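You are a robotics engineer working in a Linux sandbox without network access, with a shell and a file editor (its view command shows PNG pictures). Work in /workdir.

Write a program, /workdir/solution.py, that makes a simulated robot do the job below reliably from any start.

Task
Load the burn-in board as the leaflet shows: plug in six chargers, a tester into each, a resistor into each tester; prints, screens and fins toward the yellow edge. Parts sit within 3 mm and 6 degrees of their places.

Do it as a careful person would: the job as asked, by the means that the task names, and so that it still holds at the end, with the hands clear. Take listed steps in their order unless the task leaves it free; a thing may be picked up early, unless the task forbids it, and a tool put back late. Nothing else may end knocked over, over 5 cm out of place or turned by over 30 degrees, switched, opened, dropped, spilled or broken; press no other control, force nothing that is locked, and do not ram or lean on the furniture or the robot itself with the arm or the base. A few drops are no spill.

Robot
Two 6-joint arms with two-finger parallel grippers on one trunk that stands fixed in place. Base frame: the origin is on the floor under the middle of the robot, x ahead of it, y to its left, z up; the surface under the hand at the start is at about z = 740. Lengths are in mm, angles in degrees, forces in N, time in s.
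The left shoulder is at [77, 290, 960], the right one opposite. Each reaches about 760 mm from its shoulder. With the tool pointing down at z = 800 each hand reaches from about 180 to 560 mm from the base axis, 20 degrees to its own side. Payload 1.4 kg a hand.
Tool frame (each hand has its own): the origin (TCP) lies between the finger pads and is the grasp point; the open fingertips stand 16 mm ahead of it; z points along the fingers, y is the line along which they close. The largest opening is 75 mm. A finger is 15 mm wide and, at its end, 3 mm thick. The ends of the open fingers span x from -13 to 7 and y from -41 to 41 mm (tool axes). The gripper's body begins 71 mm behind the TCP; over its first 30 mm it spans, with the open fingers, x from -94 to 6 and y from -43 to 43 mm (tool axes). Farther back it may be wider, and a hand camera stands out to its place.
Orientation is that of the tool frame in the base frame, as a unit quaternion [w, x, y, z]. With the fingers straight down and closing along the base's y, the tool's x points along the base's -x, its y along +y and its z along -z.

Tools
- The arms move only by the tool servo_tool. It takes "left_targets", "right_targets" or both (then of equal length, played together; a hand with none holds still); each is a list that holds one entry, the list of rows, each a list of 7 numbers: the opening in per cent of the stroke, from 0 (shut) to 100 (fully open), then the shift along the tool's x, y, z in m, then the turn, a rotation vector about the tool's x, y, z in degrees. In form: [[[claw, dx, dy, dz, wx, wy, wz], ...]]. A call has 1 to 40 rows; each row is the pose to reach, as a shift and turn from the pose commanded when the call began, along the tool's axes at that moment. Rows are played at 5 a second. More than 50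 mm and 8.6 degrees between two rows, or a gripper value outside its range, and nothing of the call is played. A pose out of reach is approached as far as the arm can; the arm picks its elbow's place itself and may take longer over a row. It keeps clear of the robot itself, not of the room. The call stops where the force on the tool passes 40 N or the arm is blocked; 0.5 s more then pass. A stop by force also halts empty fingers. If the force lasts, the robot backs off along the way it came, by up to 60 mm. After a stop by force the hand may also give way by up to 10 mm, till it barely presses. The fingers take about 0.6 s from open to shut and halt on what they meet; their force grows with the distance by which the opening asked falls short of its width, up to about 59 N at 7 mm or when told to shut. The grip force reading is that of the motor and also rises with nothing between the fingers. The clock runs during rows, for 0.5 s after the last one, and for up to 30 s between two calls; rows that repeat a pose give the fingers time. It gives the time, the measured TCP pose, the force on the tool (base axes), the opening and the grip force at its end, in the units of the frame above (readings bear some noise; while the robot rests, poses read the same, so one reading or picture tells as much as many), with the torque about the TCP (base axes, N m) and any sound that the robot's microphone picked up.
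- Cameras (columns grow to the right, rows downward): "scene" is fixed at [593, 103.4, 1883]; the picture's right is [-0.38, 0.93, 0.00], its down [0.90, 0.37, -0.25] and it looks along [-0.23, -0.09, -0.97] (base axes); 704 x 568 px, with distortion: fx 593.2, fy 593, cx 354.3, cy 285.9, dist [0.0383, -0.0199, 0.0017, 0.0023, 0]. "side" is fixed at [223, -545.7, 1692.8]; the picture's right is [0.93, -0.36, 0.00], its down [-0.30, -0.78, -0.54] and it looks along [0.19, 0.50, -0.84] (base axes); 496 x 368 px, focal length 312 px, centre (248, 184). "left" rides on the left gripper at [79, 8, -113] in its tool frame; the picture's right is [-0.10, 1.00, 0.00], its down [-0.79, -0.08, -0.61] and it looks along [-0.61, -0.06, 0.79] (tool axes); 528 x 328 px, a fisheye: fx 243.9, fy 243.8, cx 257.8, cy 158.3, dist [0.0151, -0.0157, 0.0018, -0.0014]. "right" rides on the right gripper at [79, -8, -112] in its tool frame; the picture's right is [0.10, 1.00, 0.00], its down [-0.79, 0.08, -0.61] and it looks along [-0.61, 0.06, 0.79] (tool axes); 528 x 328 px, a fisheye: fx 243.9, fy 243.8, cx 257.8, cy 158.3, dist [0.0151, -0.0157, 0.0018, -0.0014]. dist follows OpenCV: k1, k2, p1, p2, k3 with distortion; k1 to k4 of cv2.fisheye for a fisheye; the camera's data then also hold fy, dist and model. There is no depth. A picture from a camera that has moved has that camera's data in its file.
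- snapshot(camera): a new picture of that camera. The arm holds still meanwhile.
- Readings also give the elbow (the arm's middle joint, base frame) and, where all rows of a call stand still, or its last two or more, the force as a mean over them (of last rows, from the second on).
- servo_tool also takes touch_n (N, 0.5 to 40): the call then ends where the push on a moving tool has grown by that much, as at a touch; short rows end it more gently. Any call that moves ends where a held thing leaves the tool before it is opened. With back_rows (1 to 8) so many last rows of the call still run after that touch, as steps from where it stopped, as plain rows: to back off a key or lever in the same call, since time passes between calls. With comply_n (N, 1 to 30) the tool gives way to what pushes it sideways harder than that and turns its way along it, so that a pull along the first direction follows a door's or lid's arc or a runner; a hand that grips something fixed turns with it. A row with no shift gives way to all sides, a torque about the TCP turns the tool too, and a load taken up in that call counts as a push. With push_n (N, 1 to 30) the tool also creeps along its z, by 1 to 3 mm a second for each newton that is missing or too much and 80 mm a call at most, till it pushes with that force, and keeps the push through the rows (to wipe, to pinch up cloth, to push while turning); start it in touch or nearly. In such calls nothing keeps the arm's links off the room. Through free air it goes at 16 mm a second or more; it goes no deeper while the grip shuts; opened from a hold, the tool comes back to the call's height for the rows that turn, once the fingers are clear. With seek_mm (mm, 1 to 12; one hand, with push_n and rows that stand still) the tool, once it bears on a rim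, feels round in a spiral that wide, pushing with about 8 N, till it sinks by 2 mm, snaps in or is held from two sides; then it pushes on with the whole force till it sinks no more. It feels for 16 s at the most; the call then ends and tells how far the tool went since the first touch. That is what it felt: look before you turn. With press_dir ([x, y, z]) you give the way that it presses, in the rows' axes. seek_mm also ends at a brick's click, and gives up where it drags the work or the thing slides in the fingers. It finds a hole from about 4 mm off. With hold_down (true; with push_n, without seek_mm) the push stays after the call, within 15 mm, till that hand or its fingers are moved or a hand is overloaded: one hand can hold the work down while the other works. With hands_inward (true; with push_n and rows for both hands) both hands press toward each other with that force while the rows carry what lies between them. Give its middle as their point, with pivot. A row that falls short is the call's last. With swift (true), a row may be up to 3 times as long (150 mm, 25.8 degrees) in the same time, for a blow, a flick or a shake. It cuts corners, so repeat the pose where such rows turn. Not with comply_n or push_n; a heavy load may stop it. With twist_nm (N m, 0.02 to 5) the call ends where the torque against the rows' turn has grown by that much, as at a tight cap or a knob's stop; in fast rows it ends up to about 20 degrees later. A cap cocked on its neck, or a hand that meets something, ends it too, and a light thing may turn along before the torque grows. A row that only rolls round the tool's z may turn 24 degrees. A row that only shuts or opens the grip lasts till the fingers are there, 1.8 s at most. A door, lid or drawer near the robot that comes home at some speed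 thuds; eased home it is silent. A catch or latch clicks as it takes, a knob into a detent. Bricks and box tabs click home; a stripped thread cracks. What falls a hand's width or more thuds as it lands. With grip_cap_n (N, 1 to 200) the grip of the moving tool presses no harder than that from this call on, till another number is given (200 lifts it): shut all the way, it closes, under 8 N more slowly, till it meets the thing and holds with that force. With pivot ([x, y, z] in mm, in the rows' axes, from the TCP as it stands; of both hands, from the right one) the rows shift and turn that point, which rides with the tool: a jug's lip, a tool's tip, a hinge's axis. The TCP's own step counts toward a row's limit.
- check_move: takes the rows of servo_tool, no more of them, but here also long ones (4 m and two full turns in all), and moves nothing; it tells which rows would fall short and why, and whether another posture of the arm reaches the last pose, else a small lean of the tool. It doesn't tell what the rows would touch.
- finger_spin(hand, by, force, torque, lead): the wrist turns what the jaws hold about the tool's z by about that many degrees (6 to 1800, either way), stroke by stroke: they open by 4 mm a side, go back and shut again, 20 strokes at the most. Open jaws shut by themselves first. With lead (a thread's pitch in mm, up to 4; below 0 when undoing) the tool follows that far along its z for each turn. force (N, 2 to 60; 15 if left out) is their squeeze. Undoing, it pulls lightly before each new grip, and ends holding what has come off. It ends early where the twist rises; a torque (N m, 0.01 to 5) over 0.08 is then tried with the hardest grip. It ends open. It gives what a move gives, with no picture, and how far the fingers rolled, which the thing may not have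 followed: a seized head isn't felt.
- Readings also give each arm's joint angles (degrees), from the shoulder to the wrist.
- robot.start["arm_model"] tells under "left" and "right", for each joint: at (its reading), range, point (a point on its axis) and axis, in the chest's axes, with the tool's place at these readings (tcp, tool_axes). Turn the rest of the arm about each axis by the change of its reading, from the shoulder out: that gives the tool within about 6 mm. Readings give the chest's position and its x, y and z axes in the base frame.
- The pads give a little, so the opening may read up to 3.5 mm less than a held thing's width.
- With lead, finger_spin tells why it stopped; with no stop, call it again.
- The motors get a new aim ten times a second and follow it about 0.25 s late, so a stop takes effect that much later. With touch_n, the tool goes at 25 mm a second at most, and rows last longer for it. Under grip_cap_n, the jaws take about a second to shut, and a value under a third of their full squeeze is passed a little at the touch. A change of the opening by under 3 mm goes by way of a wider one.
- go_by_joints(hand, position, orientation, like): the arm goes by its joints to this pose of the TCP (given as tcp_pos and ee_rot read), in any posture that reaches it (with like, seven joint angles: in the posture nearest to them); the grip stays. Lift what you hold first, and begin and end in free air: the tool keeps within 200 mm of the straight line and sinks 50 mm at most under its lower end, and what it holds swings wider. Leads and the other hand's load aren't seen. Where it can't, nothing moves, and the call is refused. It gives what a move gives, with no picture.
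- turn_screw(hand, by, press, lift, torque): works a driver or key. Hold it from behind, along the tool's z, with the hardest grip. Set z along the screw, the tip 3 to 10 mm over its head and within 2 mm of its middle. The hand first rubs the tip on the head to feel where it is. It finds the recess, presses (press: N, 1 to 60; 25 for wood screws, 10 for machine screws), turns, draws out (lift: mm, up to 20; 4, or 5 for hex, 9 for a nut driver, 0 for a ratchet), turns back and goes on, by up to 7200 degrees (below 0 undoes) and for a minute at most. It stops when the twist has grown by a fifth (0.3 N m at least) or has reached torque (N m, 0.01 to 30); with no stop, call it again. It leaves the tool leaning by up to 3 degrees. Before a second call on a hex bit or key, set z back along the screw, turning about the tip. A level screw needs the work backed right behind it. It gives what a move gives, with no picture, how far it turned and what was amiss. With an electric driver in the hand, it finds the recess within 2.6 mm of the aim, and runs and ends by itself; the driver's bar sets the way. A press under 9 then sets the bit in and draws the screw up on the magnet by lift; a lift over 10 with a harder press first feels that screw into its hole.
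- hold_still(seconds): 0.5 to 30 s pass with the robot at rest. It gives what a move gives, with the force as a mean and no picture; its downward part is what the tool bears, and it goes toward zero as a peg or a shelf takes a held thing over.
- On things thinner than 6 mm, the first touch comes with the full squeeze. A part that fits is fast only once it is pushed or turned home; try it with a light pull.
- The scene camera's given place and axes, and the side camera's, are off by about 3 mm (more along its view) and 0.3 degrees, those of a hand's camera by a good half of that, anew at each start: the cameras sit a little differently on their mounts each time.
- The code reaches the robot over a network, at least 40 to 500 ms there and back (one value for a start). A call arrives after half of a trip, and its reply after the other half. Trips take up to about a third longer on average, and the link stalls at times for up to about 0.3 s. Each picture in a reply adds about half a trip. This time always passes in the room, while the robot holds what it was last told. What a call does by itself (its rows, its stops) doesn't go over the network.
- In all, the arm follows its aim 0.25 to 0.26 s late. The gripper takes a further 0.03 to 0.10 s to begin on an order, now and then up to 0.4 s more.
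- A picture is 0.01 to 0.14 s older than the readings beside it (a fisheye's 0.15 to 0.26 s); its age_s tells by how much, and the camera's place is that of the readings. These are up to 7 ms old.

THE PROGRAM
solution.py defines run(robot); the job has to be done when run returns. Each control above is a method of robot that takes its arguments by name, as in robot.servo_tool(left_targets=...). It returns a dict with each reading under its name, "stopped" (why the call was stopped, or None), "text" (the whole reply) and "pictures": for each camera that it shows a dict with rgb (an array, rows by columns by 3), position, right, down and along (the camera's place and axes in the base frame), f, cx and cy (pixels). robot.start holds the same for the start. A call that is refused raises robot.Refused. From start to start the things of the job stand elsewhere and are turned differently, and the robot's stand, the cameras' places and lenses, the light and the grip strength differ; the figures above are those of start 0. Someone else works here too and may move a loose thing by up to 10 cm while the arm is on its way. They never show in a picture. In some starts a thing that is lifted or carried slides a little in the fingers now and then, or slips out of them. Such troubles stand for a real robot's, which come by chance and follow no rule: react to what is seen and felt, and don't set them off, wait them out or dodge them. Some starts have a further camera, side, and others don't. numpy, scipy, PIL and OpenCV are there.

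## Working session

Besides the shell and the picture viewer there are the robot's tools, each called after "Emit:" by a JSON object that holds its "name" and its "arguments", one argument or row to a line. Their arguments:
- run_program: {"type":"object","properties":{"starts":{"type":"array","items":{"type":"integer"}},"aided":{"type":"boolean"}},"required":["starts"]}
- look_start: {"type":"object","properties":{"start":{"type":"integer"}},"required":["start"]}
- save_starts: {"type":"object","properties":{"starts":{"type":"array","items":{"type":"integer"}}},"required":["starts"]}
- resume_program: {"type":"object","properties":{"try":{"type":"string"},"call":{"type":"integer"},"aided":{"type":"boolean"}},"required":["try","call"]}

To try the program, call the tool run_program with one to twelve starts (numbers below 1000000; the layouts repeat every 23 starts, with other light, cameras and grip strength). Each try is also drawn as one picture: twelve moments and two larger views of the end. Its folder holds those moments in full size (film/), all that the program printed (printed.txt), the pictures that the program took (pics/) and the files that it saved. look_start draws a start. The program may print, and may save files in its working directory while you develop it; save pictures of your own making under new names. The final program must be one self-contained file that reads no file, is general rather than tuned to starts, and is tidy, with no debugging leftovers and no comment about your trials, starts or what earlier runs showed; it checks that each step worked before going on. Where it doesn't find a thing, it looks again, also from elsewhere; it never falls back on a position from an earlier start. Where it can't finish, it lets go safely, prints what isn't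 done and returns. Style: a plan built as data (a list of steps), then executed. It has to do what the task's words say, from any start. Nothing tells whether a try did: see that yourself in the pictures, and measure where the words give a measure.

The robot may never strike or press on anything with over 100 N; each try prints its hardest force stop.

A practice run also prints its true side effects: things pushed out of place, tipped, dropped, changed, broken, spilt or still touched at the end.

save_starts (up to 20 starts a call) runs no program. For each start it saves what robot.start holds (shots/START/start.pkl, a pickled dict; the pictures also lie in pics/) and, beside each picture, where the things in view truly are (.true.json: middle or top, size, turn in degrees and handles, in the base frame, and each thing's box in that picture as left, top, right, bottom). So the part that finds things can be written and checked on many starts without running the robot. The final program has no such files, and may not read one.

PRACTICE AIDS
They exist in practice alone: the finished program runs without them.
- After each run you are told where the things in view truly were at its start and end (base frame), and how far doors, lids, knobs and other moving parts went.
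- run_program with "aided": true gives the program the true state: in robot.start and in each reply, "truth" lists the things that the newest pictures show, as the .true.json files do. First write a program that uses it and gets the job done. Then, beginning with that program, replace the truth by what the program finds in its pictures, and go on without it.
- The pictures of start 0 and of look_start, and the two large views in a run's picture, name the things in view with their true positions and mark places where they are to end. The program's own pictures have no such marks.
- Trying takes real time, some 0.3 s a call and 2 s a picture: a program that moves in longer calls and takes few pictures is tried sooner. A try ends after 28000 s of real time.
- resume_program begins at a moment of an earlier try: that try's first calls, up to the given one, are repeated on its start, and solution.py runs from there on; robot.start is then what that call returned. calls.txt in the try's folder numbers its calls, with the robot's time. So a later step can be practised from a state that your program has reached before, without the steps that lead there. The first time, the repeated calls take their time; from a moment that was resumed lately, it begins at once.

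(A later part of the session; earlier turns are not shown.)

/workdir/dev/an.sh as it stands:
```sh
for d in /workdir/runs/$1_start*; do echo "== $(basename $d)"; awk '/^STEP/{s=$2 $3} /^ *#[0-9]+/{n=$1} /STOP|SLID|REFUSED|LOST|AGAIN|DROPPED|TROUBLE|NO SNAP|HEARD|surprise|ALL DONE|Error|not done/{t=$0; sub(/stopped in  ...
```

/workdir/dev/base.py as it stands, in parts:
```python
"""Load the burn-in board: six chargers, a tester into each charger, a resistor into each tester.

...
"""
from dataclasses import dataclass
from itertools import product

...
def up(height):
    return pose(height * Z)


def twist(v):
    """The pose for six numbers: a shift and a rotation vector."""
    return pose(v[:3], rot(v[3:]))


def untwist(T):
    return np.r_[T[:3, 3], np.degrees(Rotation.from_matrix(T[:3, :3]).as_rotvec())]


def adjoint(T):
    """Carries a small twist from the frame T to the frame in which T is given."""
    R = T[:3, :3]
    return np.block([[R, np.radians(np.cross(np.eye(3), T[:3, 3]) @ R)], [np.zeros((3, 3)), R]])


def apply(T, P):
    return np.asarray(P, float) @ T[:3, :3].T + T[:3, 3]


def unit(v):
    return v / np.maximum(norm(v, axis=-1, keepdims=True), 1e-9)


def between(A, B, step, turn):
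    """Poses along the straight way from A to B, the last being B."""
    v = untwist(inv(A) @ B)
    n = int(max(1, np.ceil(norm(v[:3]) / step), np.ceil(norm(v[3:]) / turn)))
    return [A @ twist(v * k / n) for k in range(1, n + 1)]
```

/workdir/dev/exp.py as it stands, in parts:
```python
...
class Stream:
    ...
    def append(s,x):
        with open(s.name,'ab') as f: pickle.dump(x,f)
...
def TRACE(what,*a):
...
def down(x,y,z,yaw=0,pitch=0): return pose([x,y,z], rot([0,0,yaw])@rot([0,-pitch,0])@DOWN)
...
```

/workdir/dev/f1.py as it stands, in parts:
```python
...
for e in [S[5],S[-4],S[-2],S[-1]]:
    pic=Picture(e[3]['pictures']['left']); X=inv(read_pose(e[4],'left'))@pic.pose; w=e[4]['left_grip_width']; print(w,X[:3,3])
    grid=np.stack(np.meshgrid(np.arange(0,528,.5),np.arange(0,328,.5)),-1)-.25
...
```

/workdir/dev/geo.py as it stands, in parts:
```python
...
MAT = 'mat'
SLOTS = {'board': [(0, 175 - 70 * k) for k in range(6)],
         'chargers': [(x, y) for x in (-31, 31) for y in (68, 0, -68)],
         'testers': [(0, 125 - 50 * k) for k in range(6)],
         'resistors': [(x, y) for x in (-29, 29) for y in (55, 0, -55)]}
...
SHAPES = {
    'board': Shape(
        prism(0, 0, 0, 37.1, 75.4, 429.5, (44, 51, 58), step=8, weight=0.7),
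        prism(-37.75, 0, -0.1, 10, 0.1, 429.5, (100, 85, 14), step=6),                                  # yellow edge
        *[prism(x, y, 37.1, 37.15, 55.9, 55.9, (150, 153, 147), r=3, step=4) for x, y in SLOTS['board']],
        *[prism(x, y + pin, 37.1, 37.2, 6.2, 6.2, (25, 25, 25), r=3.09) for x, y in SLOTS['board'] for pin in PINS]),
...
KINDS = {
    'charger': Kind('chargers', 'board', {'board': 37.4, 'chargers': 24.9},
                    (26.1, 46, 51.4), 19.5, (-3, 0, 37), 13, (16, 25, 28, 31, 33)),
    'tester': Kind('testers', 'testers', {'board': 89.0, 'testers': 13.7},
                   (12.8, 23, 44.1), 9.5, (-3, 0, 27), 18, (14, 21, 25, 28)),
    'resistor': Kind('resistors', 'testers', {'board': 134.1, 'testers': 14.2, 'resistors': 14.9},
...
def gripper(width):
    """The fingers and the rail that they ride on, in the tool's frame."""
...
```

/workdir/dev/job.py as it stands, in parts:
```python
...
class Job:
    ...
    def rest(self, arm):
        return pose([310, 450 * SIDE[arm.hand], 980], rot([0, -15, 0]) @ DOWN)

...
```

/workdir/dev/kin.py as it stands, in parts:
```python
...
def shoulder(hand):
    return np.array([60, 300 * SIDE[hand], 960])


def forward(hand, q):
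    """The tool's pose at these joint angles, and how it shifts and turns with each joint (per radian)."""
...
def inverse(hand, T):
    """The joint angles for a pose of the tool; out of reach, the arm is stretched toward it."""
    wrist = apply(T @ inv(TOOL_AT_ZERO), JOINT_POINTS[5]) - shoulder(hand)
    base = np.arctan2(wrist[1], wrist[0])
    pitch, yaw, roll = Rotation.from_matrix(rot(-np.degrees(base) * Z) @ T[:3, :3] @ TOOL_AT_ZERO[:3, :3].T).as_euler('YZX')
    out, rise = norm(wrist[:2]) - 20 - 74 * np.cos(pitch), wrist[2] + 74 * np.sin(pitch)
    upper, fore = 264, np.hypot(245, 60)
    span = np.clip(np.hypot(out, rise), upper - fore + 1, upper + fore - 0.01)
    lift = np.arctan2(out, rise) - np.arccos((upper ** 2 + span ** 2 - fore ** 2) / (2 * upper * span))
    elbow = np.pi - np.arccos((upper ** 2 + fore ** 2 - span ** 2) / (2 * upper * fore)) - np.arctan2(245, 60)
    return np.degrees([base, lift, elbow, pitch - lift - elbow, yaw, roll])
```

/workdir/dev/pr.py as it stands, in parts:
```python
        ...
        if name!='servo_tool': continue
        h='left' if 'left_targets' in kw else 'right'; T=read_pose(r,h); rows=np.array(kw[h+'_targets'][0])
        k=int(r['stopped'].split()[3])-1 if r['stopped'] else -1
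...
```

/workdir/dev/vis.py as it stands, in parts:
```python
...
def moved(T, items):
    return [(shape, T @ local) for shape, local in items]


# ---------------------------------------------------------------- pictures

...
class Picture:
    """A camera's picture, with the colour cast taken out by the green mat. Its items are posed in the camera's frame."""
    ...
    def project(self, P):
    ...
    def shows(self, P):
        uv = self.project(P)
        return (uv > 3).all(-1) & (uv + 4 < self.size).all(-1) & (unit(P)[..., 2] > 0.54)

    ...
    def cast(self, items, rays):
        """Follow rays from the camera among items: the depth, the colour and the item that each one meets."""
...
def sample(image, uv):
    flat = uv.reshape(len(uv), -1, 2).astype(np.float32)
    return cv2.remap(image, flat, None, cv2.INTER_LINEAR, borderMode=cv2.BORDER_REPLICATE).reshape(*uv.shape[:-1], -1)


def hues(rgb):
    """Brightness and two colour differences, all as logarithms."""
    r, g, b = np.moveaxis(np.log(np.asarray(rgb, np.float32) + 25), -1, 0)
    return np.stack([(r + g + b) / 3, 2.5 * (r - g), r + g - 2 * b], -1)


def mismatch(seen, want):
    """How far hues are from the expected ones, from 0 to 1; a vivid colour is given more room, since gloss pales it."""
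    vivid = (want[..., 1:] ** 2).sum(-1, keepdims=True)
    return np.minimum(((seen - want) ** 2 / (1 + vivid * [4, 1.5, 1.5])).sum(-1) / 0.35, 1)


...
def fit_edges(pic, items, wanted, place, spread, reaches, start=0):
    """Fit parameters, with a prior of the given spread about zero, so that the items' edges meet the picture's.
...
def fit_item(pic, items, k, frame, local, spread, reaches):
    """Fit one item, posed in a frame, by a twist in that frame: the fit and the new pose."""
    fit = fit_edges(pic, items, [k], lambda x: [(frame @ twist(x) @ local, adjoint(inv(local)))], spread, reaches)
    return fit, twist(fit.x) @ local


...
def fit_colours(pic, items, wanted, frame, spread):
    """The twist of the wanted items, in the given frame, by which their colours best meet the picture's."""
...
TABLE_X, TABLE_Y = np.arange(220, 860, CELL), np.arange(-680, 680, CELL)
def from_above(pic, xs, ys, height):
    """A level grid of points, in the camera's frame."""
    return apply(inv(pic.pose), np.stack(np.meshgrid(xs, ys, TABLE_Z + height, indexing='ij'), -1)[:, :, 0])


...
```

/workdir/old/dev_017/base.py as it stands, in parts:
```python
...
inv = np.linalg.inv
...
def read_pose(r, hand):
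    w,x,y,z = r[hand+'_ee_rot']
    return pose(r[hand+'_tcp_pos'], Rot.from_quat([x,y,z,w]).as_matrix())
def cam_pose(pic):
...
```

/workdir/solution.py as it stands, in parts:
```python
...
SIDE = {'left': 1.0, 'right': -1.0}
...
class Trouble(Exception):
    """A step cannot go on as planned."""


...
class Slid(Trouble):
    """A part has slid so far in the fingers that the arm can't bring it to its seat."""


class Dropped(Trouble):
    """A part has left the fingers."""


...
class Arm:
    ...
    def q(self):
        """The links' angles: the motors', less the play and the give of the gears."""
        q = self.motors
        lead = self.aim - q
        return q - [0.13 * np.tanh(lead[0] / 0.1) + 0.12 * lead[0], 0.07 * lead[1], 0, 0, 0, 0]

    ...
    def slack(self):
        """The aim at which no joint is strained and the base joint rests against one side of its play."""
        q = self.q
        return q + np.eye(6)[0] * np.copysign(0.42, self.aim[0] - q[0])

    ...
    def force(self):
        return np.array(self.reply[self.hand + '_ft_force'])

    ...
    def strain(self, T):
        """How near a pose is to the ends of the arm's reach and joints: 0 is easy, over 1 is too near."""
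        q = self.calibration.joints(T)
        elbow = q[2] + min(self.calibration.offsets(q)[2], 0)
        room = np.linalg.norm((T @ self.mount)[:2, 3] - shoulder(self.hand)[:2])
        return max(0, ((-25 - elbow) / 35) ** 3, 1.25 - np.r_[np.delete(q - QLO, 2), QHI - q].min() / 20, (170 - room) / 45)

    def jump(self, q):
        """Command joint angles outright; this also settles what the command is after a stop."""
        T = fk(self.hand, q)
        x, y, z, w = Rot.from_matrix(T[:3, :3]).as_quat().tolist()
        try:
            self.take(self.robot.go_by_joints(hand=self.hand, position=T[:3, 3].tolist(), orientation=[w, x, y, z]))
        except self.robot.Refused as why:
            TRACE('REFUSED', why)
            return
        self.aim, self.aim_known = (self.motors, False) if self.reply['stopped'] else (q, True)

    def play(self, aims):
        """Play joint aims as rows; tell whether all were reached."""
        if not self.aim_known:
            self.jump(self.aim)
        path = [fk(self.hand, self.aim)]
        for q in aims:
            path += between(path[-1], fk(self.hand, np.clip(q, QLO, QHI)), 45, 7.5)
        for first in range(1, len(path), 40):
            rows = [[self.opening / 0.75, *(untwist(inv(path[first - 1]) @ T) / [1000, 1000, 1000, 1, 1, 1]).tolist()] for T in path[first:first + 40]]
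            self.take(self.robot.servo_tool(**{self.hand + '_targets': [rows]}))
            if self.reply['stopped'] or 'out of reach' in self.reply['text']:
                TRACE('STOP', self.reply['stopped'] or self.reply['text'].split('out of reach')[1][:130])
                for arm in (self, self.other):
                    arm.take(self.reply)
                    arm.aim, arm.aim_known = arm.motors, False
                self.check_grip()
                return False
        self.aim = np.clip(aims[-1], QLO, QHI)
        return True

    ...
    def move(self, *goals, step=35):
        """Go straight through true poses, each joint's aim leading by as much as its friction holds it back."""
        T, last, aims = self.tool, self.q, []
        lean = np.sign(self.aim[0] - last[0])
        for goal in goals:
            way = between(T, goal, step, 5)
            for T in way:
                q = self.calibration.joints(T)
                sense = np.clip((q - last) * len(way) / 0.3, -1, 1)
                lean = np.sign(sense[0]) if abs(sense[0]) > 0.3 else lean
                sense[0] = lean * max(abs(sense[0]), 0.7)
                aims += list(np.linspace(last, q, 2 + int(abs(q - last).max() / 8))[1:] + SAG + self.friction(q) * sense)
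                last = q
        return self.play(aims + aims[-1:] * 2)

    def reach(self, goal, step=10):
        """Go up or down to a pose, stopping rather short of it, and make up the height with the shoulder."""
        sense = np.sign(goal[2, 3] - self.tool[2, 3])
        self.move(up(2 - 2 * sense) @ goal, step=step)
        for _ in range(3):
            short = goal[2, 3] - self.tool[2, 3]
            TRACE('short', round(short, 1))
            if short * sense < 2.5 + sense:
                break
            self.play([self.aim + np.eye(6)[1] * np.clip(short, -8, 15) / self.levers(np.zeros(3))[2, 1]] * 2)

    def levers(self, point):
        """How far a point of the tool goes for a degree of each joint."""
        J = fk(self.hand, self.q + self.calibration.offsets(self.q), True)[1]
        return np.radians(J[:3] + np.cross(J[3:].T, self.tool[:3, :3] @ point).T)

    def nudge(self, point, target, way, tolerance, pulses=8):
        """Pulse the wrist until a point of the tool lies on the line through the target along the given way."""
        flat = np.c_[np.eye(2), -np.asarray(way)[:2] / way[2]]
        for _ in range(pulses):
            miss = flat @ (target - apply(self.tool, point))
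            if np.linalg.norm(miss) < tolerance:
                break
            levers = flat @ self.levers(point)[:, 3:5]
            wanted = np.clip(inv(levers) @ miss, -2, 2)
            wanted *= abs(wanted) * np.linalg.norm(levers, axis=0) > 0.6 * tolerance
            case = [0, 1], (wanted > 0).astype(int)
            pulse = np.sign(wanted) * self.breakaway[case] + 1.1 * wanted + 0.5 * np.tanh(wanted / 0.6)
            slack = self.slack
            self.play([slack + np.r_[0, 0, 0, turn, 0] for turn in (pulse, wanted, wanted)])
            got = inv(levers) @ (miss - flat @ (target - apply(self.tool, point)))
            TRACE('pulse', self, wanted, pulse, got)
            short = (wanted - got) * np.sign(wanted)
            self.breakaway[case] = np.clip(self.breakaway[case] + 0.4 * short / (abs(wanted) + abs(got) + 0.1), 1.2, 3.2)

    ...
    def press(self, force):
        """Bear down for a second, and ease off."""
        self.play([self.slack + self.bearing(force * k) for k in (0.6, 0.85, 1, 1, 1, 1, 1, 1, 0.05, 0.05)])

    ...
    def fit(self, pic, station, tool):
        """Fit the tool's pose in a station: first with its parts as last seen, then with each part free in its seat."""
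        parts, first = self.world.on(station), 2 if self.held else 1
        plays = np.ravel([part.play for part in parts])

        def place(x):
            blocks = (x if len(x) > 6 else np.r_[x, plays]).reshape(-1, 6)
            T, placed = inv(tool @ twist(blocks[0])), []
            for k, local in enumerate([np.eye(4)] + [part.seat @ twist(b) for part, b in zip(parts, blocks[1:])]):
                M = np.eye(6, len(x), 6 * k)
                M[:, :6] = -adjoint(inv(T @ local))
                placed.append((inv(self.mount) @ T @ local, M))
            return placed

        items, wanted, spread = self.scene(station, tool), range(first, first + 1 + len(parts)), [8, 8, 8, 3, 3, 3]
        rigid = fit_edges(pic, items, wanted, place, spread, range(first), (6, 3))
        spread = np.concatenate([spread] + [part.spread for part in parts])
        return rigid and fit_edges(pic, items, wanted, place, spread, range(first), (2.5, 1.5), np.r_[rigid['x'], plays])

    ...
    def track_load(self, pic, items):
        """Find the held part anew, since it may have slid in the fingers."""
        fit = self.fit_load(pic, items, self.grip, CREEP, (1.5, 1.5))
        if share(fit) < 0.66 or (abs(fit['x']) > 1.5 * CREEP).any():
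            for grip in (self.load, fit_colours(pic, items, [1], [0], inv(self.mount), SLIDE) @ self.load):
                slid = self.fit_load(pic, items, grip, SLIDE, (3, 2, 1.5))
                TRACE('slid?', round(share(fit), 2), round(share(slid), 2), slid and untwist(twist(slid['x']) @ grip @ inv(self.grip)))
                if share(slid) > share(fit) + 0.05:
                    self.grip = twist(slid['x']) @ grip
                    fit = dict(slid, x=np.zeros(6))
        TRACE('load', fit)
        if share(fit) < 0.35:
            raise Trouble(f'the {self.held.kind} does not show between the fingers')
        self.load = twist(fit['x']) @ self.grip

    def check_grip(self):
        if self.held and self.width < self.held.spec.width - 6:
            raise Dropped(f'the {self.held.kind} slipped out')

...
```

```bash
cd /workdir && cat >> dev/vis.py <<'E'


def odd_spots(pic, items, near):
    """Spots on the table, about as large as a part, that the items don't account for: the plainest and nearest first."""
    table = from_above(pic, TABLE_X, TABLE_Y, 20)
    seen = hues(sample(cv2.blur(pic.rgb, (3, 3)), pic.project(table)))
    want = hues(pic.cast(items, unit(table).reshape(-1, 3))[1]).reshape(table.shape)
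    odd = np.min([mismatch(seen, np.roll(want, by, (0, 1))) for by in product((-1, 0, 1), repeat=2)], 0)
    odd = (np.clip(3 * odd - 0.5, 0, 1) * pic.shows(table)).astype(np.float32)
    points = apply(pic.pose, table)
    score = (cv2.GaussianBlur(odd, (0, 0), 3) - 1.5 * cv2.GaussianBlur(odd, (0, 0), 14)).clip(0)
    score, spots = score / (1 + (norm((points - near)[..., :2], axis=2) / 150) ** 2), []
    while len(spots) < 3 and score.max() > 0.03:
        spots.append(points.reshape(-1, 3)[score.argmax()])
        TRACE('spot', spots[-1].round(), score.max().round(2))
        score[norm(points - spots[-1], axis=2) < 60] = 0
    return spots
E
cat > dev/arm.py <<'E'


# ---------------------------------------------------------------- what is known of the table

PLAY = np.array([0.4, 0.4, 0.1, 0.7, 1.0, 2.0])     # of a part in its seat
CREEP = np.array([0.4, 0.2, 0.4, 0.5, 1.0, 0.5])    # of a part that is held firmly
SLIDE = np.array([5, 0.5, 5, 1, 10, 2.0])           # of a part that slides in the fingers
SHOVE = np.array([5, 5, 3, 3, 3, 6.0])              # of a loose part between two pictures


class Trouble(Exception):
    """A step cannot go on as planned."""


class Lost(Trouble):
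    """A station, or the parts given, are not where they were."""


class Slid(Trouble):
    """A part has slid so far in the fingers that the arm can't bring it to its seat."""


class Dropped(Trouble):
    """A part has left the fingers."""


@dataclass(eq=False)
class Place:
    """Where a part rests: in a slot of a station, or loose on the mat, whose frame is the board's."""

    station: str
    pose: np.ndarray
    slot: int = None


def seat(kind, station, slot):
    return Place(station, pose([*SLOTS[station][slot], KINDS[kind].levels[station]]), slot)


class Part:
    def __init__(self, kind, slot):
        self.kind, self.spec, self.shape = kind, KINDS[kind], SHAPES[kind]
        self.middle, self.tip = self.spec.size[2] / 2 * Z, -self.spec.plug * Z
        self.put(seat(kind, self.spec.tray, slot))

    def put(self, place, lost_at=None):
        """With no place, the part is held, or it went astray at the given point."""
        self.place, self.station, self.lost_at, self.home = place, place and place.station, lost_at, False
        self.play, self.spread = np.zeros(6), PLAY
        if (self.kind, self.station) == ('resistor', 'board'):
            self.spread = PLAY * [2.5, 2, 1, 1.4, 1.4, 1]

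    @property
    def pose(self):
        return self.place.pose @ twist(self.play)


class World:
    def __init__(self):
        self.stations = {}
        self.parts = [Part(kind, slot) for kind in KINDS for slot in range(6)]

    def on(self, station, slot=None):
        return [part for part in self.parts if part.station == station and slot in (None, part.place.slot)]

    def items(self, station):
        return [(SHAPES[station], np.eye(4))] * (station != MAT) + [(part.shape, part.pose) for part in self.on(station)]

    def free_seats(self, part):
        return [seat(part.kind, station, slot) for station in dict.fromkeys([part.spec.shelf, part.spec.tray])
                for slot in range(6) if not self.on(station, slot)]


class Calibration:
    """Learns from the hand's pictures how an arm's true pose differs from its readings (a Kalman filter).

    It holds each joint's error as a linear function of all joints, a further error near the present posture,
    the tool's error, and how each station is shifted from where the scene camera saw it.
    """

    JOINTS, LOCAL, TOOL = slice(0, 42), slice(42, 48), slice(48, 54)
    STATIONS = {name: slice(54 + 6 * k, 60 + 6 * k) for k, name in enumerate(SLOTS)}
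    JOINT_SPREAD = np.outer([1.5, 3, 5, 5, 4, 6], [1] + [0.12] * 6).ravel()
    LOCAL_SPREAD = np.array([0.3, 0.3, 0.4, 0.5, 0.5, 0.5])
    STATION_SPREAD = np.array([6, 6, 0.5, 0.05, 0.05, 1.5])
    NOISE = np.diag([0.01] * 3 + [0.005] * 3)

    def __init__(self, hand):
        self.hand, self.middle = hand, np.array([-15 * SIDE[hand], 35, 0, 25, 0, 0])
        spread = np.r_[self.JOINT_SPREAD, self.LOCAL_SPREAD, 2, 2, 2, 1, 1, 1, np.tile(self.STATION_SPREAD, len(SLOTS))]
        self.x, self.cov, self.last = np.zeros(len(spread)), np.diag(spread ** 2), self.middle

    def terms(self, q):
        return np.append(1, (q - self.middle) / 30)

    def memory(self, q):
        return np.exp(-norm(q - self.last) / 40)

    def offsets(self, q):
        return self.x[self.JOINTS].reshape(6, 7) @ self.terms(q) + self.memory(q) * self.x[self.LOCAL]

    def tool(self, q):
        return forward(self.hand, q + self.offsets(q))[0] @ twist(self.x[self.TOOL])

    def joints(self, T):
        q = true = inverse(self.hand, T @ inv(twist(self.x[self.TOOL])))
        for _ in range(4):
            q = true - self.offsets(q)
        return q

    def shift(self, station):
        return twist(self.x[self.STATIONS[station]])

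    def forget(self, station):
        k = self.STATIONS[station]
        self.x[k] = self.cov[k] = self.cov[:, k] = 0
        self.cov[k, k] = np.diag(self.STATION_SPREAD ** 2)

    def loosen(self, station, spread):
        """Allow that a tray has been moved; the board is bolted down."""
        if station != 'board':
            k = self.STATIONS[station]
            self.cov[k, k] += np.diag(spread) ** 2

    def slopes(self, q, station, frame):
        T, J = forward(self.hand, q + self.offsets(q))
        J = np.vstack([np.radians(T[:3, :3].T @ J[:3]), T[:3, :3].T @ J[3:]])
        H = np.zeros((6, len(self.x)))
        H[:, self.JOINTS], H[:, self.LOCAL], H[:, self.TOOL] = np.kron(J, self.terms(q)), J, np.eye(6)
        H[:, self.STATIONS[station]] = -adjoint(inv(self.tool(q)) @ frame)
        return H

    def arrive(self, q, station, frame):
        """Pass on to a new posture, and tell how unsure the tool's pose in the station is there."""
        self.loosen(station, self.STATION_SPREAD / 10)
        keep = np.ones(len(self.x))
        keep[self.LOCAL] = kept = self.memory(q)
        self.x, self.cov, self.last = keep * self.x, np.outer(keep, keep) * self.cov, q
        self.cov[self.LOCAL, self.LOCAL] += np.diag(self.LOCAL_SPREAD ** 2) * (1.3 - kept ** 2)
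        H = self.slopes(q, station, frame)
        return np.sqrt(np.diag(H @ self.cov @ H.T))

    def learn(self, q, station, frame, seen, cov):
        H, news, noise = self.slopes(q, station, frame), untwist(inv(self.tool(q)) @ frame @ seen), cov + self.NOISE
        if news @ inv(H @ self.cov @ H.T + noise) @ news > 40:
            TRACE('surprise', station, news)
            self.loosen(station, [30, 30, 0, 0, 0, 15])
        gain = self.cov @ H.T @ inv(H @ self.cov @ H.T + noise)
        self.x, self.cov = self.x + gain @ news, self.cov - gain @ H @ self.cov
        self.cov = (self.cov + self.cov.T) / 2


# ---------------------------------------------------------------- one arm

class Arm:
    """Moves an arm to true poses, although its joints are soft and stick: each joint is given an aim of its own."""

    STIFFNESS = np.array([80, 80, 80, 18, 18, 18])    # N m per radian
    SAG = np.array([0, -0.2, -0.2, 0, 0, 0])
    BASE, SHOULDER = np.eye(6)[:2]

    def __init__(self, robot, hand):
        self.robot, self.hand, self.other = robot, hand, None
        self.opening, self.snapped = 75.0, False
        self.take(robot.start)
        self.aim, self.aim_known = self.motors, False
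        self.mount = self.given_mount = inv(self.reading) @ Picture(robot.start['pictures'][hand]).pose
        self.calibration = Calibration(hand)
        self.breakaway = np.full((2, 2), 2.0)    # the lead that frees each of two wrist joints, either way
        self.held = self.held_width = None

    def take(self, reply):
        turn = Rotation.from_quat(np.roll(reply[self.hand + '_ee_rot'], -1))
        self.reading = pose(reply[self.hand + '_tcp_pos'], turn.as_matrix())
        self.width = reply[self.hand + '_grip_width']
        self.snapped |= 'snap' in str(reply.get('heard'))
        TRACE('heard', self, reply)
        return reply

    @property
    def motors(self):
        return inverse(self.hand, self.reading)

    @property
    def q(self):
        """The links' angles: the motors', less the play and the give of the gears."""
        q = self.motors
        lead = self.aim - q
        return q - self.BASE * (0.13 * np.tanh(lead[0] / 0.1) + 0.12 * lead[0]) - self.SHOULDER * 0.07 * lead[1]

    @property
    def slack(self):
        """The aim at which no joint is strained and the base joint rests against one side of its play."""
        q = self.q
        return q + self.BASE * np.copysign(0.42, self.aim[0] - q[0])

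    @property
    def tool(self):
        return self.calibration.tool(self.q)

    def levers(self, point):
        """How far a point of the tool goes for a degree of each joint."""
        J = forward(self.hand, self.q + self.calibration.offsets(self.q))[1]
        return np.radians(J[:3] + np.cross(J[3:].T, self.tool[:3, :3] @ point).T)

    def strain(self, T):
        """How near a pose is to the ends of the arm's reach and joints: 0 is easy, over 1 is too near."""
        q = self.calibration.joints(T)
        elbow = q[2] + min(self.calibration.offsets(q)[2], 0)
        spare = min(*np.delete(q - JOINT_MIN, 2), *(JOINT_MAX - q))
        room = norm((T @ self.mount)[:2, 3] - shoulder(self.hand)[:2])
        return max(0, ((-25 - elbow) / 35) ** 3, 1.25 - spare / 20, (170 - room) / 45)

    @staticmethod
    def friction(q):
        """How far each joint trails its aim."""
        return np.array([0.6, 0.6 + 0.025 * max(q[1], 0), 1.0, 1.3, 1.2, 0.7])

    def check_grip(self):
        if self.held and self.width < self.held_width / 2:
            raise Dropped(f'the {self.held.kind} slipped out')

    def jump(self, q):
        """Command joint angles outright; this also settles what the command is after a stop."""
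        T = forward(self.hand, q)[0]
        turn = np.roll(Rotation.from_matrix(T[:3, :3]).as_quat(), 1)
        try:
            reply = self.take(self.robot.go_by_joints(hand=self.hand, position=T[:3, 3].tolist(), orientation=turn.tolist()))
        except self.robot.Refused:
            TRACE('REFUSED')
            return
        self.aim, self.aim_known = (self.motors, False) if reply['stopped'] else (q, True)

    def play(self, aims):
        """Play joint aims as rows; tell whether all were reached."""
        if not self.aim_known:
            self.jump(self.aim)
        aims, path = np.clip(aims, JOINT_MIN, JOINT_MAX), [forward(self.hand, self.aim)[0]]
        for q in aims:
            path += between(path[-1], forward(self.hand, q)[0], 45, 7.5)
        for first in range(1, len(path), 40):
            shifts = [untwist(inv(path[first - 1]) @ T) / np.repeat([1000, 1], 3) for T in path[first:first + 40]]
            rows = [[float(self.opening / 0.75), *shift.tolist()] for shift in shifts]
            reply = self.take(self.robot.servo_tool(**{self.hand + '_targets': [rows]}))
            if reply['stopped'] or 'out of reach' in reply['text']:
                TRACE('STOP', reply['stopped'] or reply['text'].split('out of reach')[1][:130])
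                for arm in (self, self.other):
                    arm.take(reply)
                    arm.aim, arm.aim_known = arm.motors, False
                self.check_grip()
                return False
        self.aim = aims[-1]
        return True

    def move(self, *goals, step=35):
        """Go straight through true poses, each joint's aim leading by as much as its friction holds it back."""
        T, last, aims = self.tool, self.q, []
        lean = np.sign(self.aim[0] - last[0])
        for goal in goals:
            way = between(T, goal, step, 5)
            for T in way:
                q = self.calibration.joints(T)
                sense = np.clip((q - last) * len(way) / 0.3, -1, 1)
                lean = np.sign(sense[0]) if abs(sense[0]) > 0.3 else lean
                sense[0] = lean * max(abs(sense[0]), 0.7)
                aims += list(np.linspace(last, q, 2 + int(abs(q - last).max() / 8))[1:] + self.SAG + self.friction(q) * sense)
                last = q
        return self.play(aims + aims[-1:] * 2)

    def crossing(self, start, goal):
        """Poses on the line between two, turned the way that keeps the wrist within its range."""
        ends = self.calibration.joints(start), self.calibration.joints(goal)
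        n = 2 + int(abs(ends[1] - ends[0])[3:].max() / 45)
        points, postures = np.linspace(start[:3, 3], goal[:3, 3], n), np.linspace(*ends, n)
        return [start] + [pose(p, self.calibration.tool(q)[:3, :3]) for p, q in zip(points, postures)][1:-1] + [goal]

    def reach(self, goal, step=10):
        """Go up or down to a pose, stopping rather short of it, and make up the height with the shoulder."""
        sense = np.sign(goal[2, 3] - self.tool[2, 3])
        self.move(up(2 - 2 * sense) @ goal, step=step)
        for _ in range(3):
            short = goal[2, 3] - self.tool[2, 3]
            if short * sense < 2.5 + sense:
                break
            self.play([self.aim + self.SHOULDER * np.clip(short, -8, 15) / self.levers(np.zeros(3))[2, 1]] * 2)

    def nudge(self, point, target, way, tolerance, pulses=8):
        """Pulse the wrist until a point of the tool lies on the line through the target along the given way."""
        flat = np.c_[np.eye(2), -way[:2] / way[2]]
        for _ in range(pulses):
            miss = flat @ (target - apply(self.tool, point))
            if norm(miss) < tolerance:
                break
            levers, slack = flat @ self.levers(point)[:, 3:5], self.slack
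            wanted = np.clip(inv(levers) @ miss, -2, 2)
            wanted *= abs(wanted) * norm(levers, axis=0) > 0.6 * tolerance
            case = [0, 1], (wanted > 0).astype(int)
            pulse = np.sign(wanted) * self.breakaway[case] + 1.1 * wanted + 0.5 * np.tanh(wanted / 0.6)
            self.play([slack + np.r_[0, 0, 0, turn, 0] for turn in (pulse, wanted, wanted)])
            got = inv(levers) @ (miss - flat @ (target - apply(self.tool, point)))
            short = (wanted - got) * np.sign(wanted) / (abs(wanted) + abs(got) + 0.1)
            self.breakaway[case] = np.clip(self.breakaway[case] + 0.4 * short, 1.2, 3.2)

    def bearing(self, point, force):
        """How far the joints' aims must lead for a point of the tool to bear down with this force."""
        return np.degrees(np.degrees(-self.levers(point)[2]) * force / 1000 / self.STIFFNESS)

    def land(self, point, sink):
        """Lower a point of the tool by about so many mm with the shoulder alone, and bear down lightly."""
        q = self.slack
        lowered = self.SHOULDER * (self.friction(q)[1] - sink / self.levers(point)[2, 1])
        self.play([q + lowered * k for k in (0.7, 0.85, 1, 1.1)]
                  + [q + lowered + self.bearing(point, force) for force in (3, 4.2, 5, 5)])

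    def press(self, point, force):
        """Bear down for a second, and ease off."""
        self.play([self.slack + self.bearing(point, force * k) for k in (0.6, 0.85, 1, 1, 1, 1, 1, 1, 0.05, 0.05)])

    def relax(self):
        self.play([self.slack])

    def fingers(self, opening):
        self.opening = min(opening, 75)
        self.play([self.slack] * 4)


class Hand(Arm):
    """An arm with its camera, which tells where the tool is among the things and how a part lies in the fingers."""

    def __init__(self, robot, hand, world):
        super().__init__(robot, hand)
        self.world = world
        self.grip = self.load = None    # the held part's pose in the tool: as it came to lie, and as last seen

    def frame(self, station):
        station = 'board' if station == MAT else station
        return self.world.stations[station] @ self.calibration.shift(station)

    def where(self, thing):
        """The pose of a part or a place, as this arm reckons it."""
        return self.frame(thing.station) @ thing.pose

    def things(self, first=MAT):
        """All that stands on the table, beginning with one station."""
        return [item for station in dict.fromkeys([first, *self.world.stations, MAT])
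                for item in moved(self.frame(station), self.world.items(station))]

    def scene(self, first, tool):
        """All that the camera may see with the tool at this pose: the gripper, its load, one station, the rest."""
        own = [(gripper(self.width), np.eye(4))] + ([(self.held.shape, self.load)] if self.held else [])
        return moved(inv(self.mount), own + moved(inv(tool), self.things(first)))

    def picture(self):
        """A picture taken after the arm has come to rest."""
        for _ in range(3):
            pic, before = Picture(self.robot.snapshot(camera=self.hand)['pictures'][self.hand]), self.reading
            self.reading = pic.pose @ inv(self.given_mount)
            if norm((self.reading - before)[:3, 3]) < 1.5:
                break
        return pic

    def find_fingers(self):
        """Learn from the fingers' edges how the camera sits on its mount."""
        T = inv(self.mount)
        spread = [1.5, 1.5, 2.5, 0.2, 0.2, 0.2]
        fit, T = fit_item(self.picture(), [(gripper(self.width), T)], 0, np.eye(4), T, spread, (6, 4, 2))
        TRACE('fingers', fit.x.round(1), round(fit.share, 2))
        if fit.share > 0.5:
            self.mount = inv(T)

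    def fit_station(self, pic, station, tool, wanted):
        """Fit the tool's pose in a station: first with its parts as last seen, then with each part free in its seat."""
        parts = self.world.on(station)
        plays = np.ravel([part.play for part in parts])

        def place(x):
            blocks = (x if len(x) > 6 else np.r_[x, plays]).reshape(-1, 6)
            T, placed = inv(tool @ twist(blocks[0])), []
            for k, local in enumerate([np.eye(4)] + [part.place.pose @ twist(b) for part, b in zip(parts, blocks[1:])]):
                slopes = np.eye(6, len(x), 6 * k)
                slopes[:, :6] = -adjoint(inv(T @ local))
                placed.append((inv(self.mount) @ T @ local, slopes))
            return placed

        items, spread = self.scene(station, self.frame(station) @ tool), [8, 8, 8, 3, 3, 3]
        rigid = fit_edges(pic, items, wanted, place, spread, (6, 3))
        spread = np.concatenate([spread] + [part.spread for part in parts])
        return fit_edges(pic, items, wanted, place, spread, (2.5, 1.5), np.r_[rigid.x, plays])

    def locate(self, pic, station, widenings=(0, 1, 3, 6), least=0):
        """Learn where the tool is in a station, searching ever more widely; return the parts that don't show."""
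        q, frame, parts = self.q, self.frame(station), self.world.on(station)
        doubt = self.calibration.arrive(q, station, frame)
        expected, best = inv(frame) @ self.tool, None
        wanted = np.arange(1 + len(parts)) + (2 if self.held else 1)
        for widen in widenings:
            tool, wide = expected, (min(doubt[:3].max(), 10) + 2 * widen, min(doubt[3:].max(), 4) + widen / 2)
            for spread in (wide, (3, 1.5)) if widen else ():
                items = self.scene(station, frame @ tool)
                tool = tool @ inv(fit_colours(pic, items, wanted, inv(self.mount), np.repeat(spread, 3)))
            fit = self.fit_station(pic, station, tool, wanted)
            TRACE('look', self, pic, station, tool, fit, widen)
            tool = tool @ twist(fit.x[:6])
            likely = (abs(untwist(inv(expected) @ tool)) < 3 * doubt + np.repeat([14, 6], 3)).all()
            if likely and fit.share > 0.55 and fit.worth > (best.worth if best else least):
                best, seen = fit, tool
                missing = [part for part, good, count in zip(parts, fit.good[1:], fit.count[1:])
                           if count > 25 and good < 0.3 * count]
                enough = 0.8 if doubt.max() > 5 and not widen else 0.68
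                if fit.good[0] >= 0.6 * fit.count[0] and fit.share > enough and (widen or not missing):
                    break
        if not best:
            raise Lost()
        self.calibration.learn(q, station, frame, seen, best.cov[:6, :6])
        for part, play in zip(parts, best.x[6:].reshape(-1, 6)):
            if part not in missing:
                part.play = play
        return missing

    def take_bearings(self, pic):
        """Away from the stations, learn where the tool is from those that show well."""
        for station in self.world.stations:
            edges = apply(inv(self.tool @ self.mount) @ self.frame(station), SHAPES[station].edges['point'])
            if pic.shows(edges).mean() > 0.5:
                with suppress(Lost):
                    self.locate(pic, station, (0, 1), 25)
        pic.pose = self.tool @ self.mount

    def track_load(self, pic):
        """Find the held part anew, since it may have slid in the fingers."""
        items, frame = self.scene(MAT, self.tool), inv(self.mount)
        fit, load = fit_item(pic, items, 1, frame, self.grip, CREEP, (1.5, 1.5))
        if fit.share < 0.66 or (abs(fit.x) > 1.5 * CREEP).any():
            for start in (self.load, fit_colours(pic, items, [1], frame, SLIDE) @ self.load):
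                slid, grip = fit_item(pic, items, 1, frame, start, SLIDE, (3, 2, 1.5))
                TRACE('slid?', round(fit.share, 2), round(slid.share, 2), untwist(grip @ inv(self.grip)))
                if slid.share > fit.share + 0.05:
                    fit, load, self.grip = slid, grip, grip
        TRACE('load', fit)
        if fit.share < 0.35:
            raise Trouble(f'the {self.held.kind} does not show between the fingers')
        self.load = load

    def track_loose(self, pic, part):
        """Find a loose part anew, and tell whether it is there."""
        frame = pose(apply(self.where(part), part.middle))
        local, items = inv(frame) @ self.where(part), self.scene(MAT, self.tool)
        seen_from = inv(self.tool @ self.mount) @ frame
        items.insert(1, items.pop(1 + self.world.on(MAT).index(part)))
        starts = local, fit_colours(pic, items, [1], seen_from, SHOVE) @ local
        fit, local = max((fit_item(pic, items, 1, seen_from, start, SHOVE, (4, 2.5, 1.5)) for start in starts),
                         key=lambda found: found[0].worth)
        TRACE('loose', self, pic, part, fit, frame @ local)
        if fit.share > 0.45:
            part.put(Place(MAT, inv(self.frame(MAT)) @ frame @ local))
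        return fit.share > 0.45

    def look(self, station, part=None):
        """Learn from a new picture where the tool, its load and a part to be picked are; return the parts that don't show."""
        self.check_grip()
        pic = self.picture()
        if station == MAT:
            self.take_bearings(pic)
            missing = [part] if part and not self.track_loose(pic, part) else []
        else:
            missing = self.locate(pic, station)
        if self.held:
            self.track_load(pic)
        return missing
E
python3 - <<'E'
import re
p='/workdir/dev/base.py'; s=open(p).read()
s=s.replace("from dataclasses import dataclass\n","from contextlib import suppress\nfrom dataclasses import dataclass\n"); open(p,'w').write(s)
p='/workdir/dev/arm.py'; s=open(p).read()
s=s.replace("""        return [(SHAPES[station], np.eye(4))] * (station != MAT) + [(part.shape, part.pose) for part in self.on(station)]
""","""        parts = [(part.shape, part.pose) for part in self.on(station)]
        return parts if station == MAT else [(SHAPES[station], np.eye(4))] + parts
"""); open(p,'w').write(s)
E
```

```text
(no output)
```

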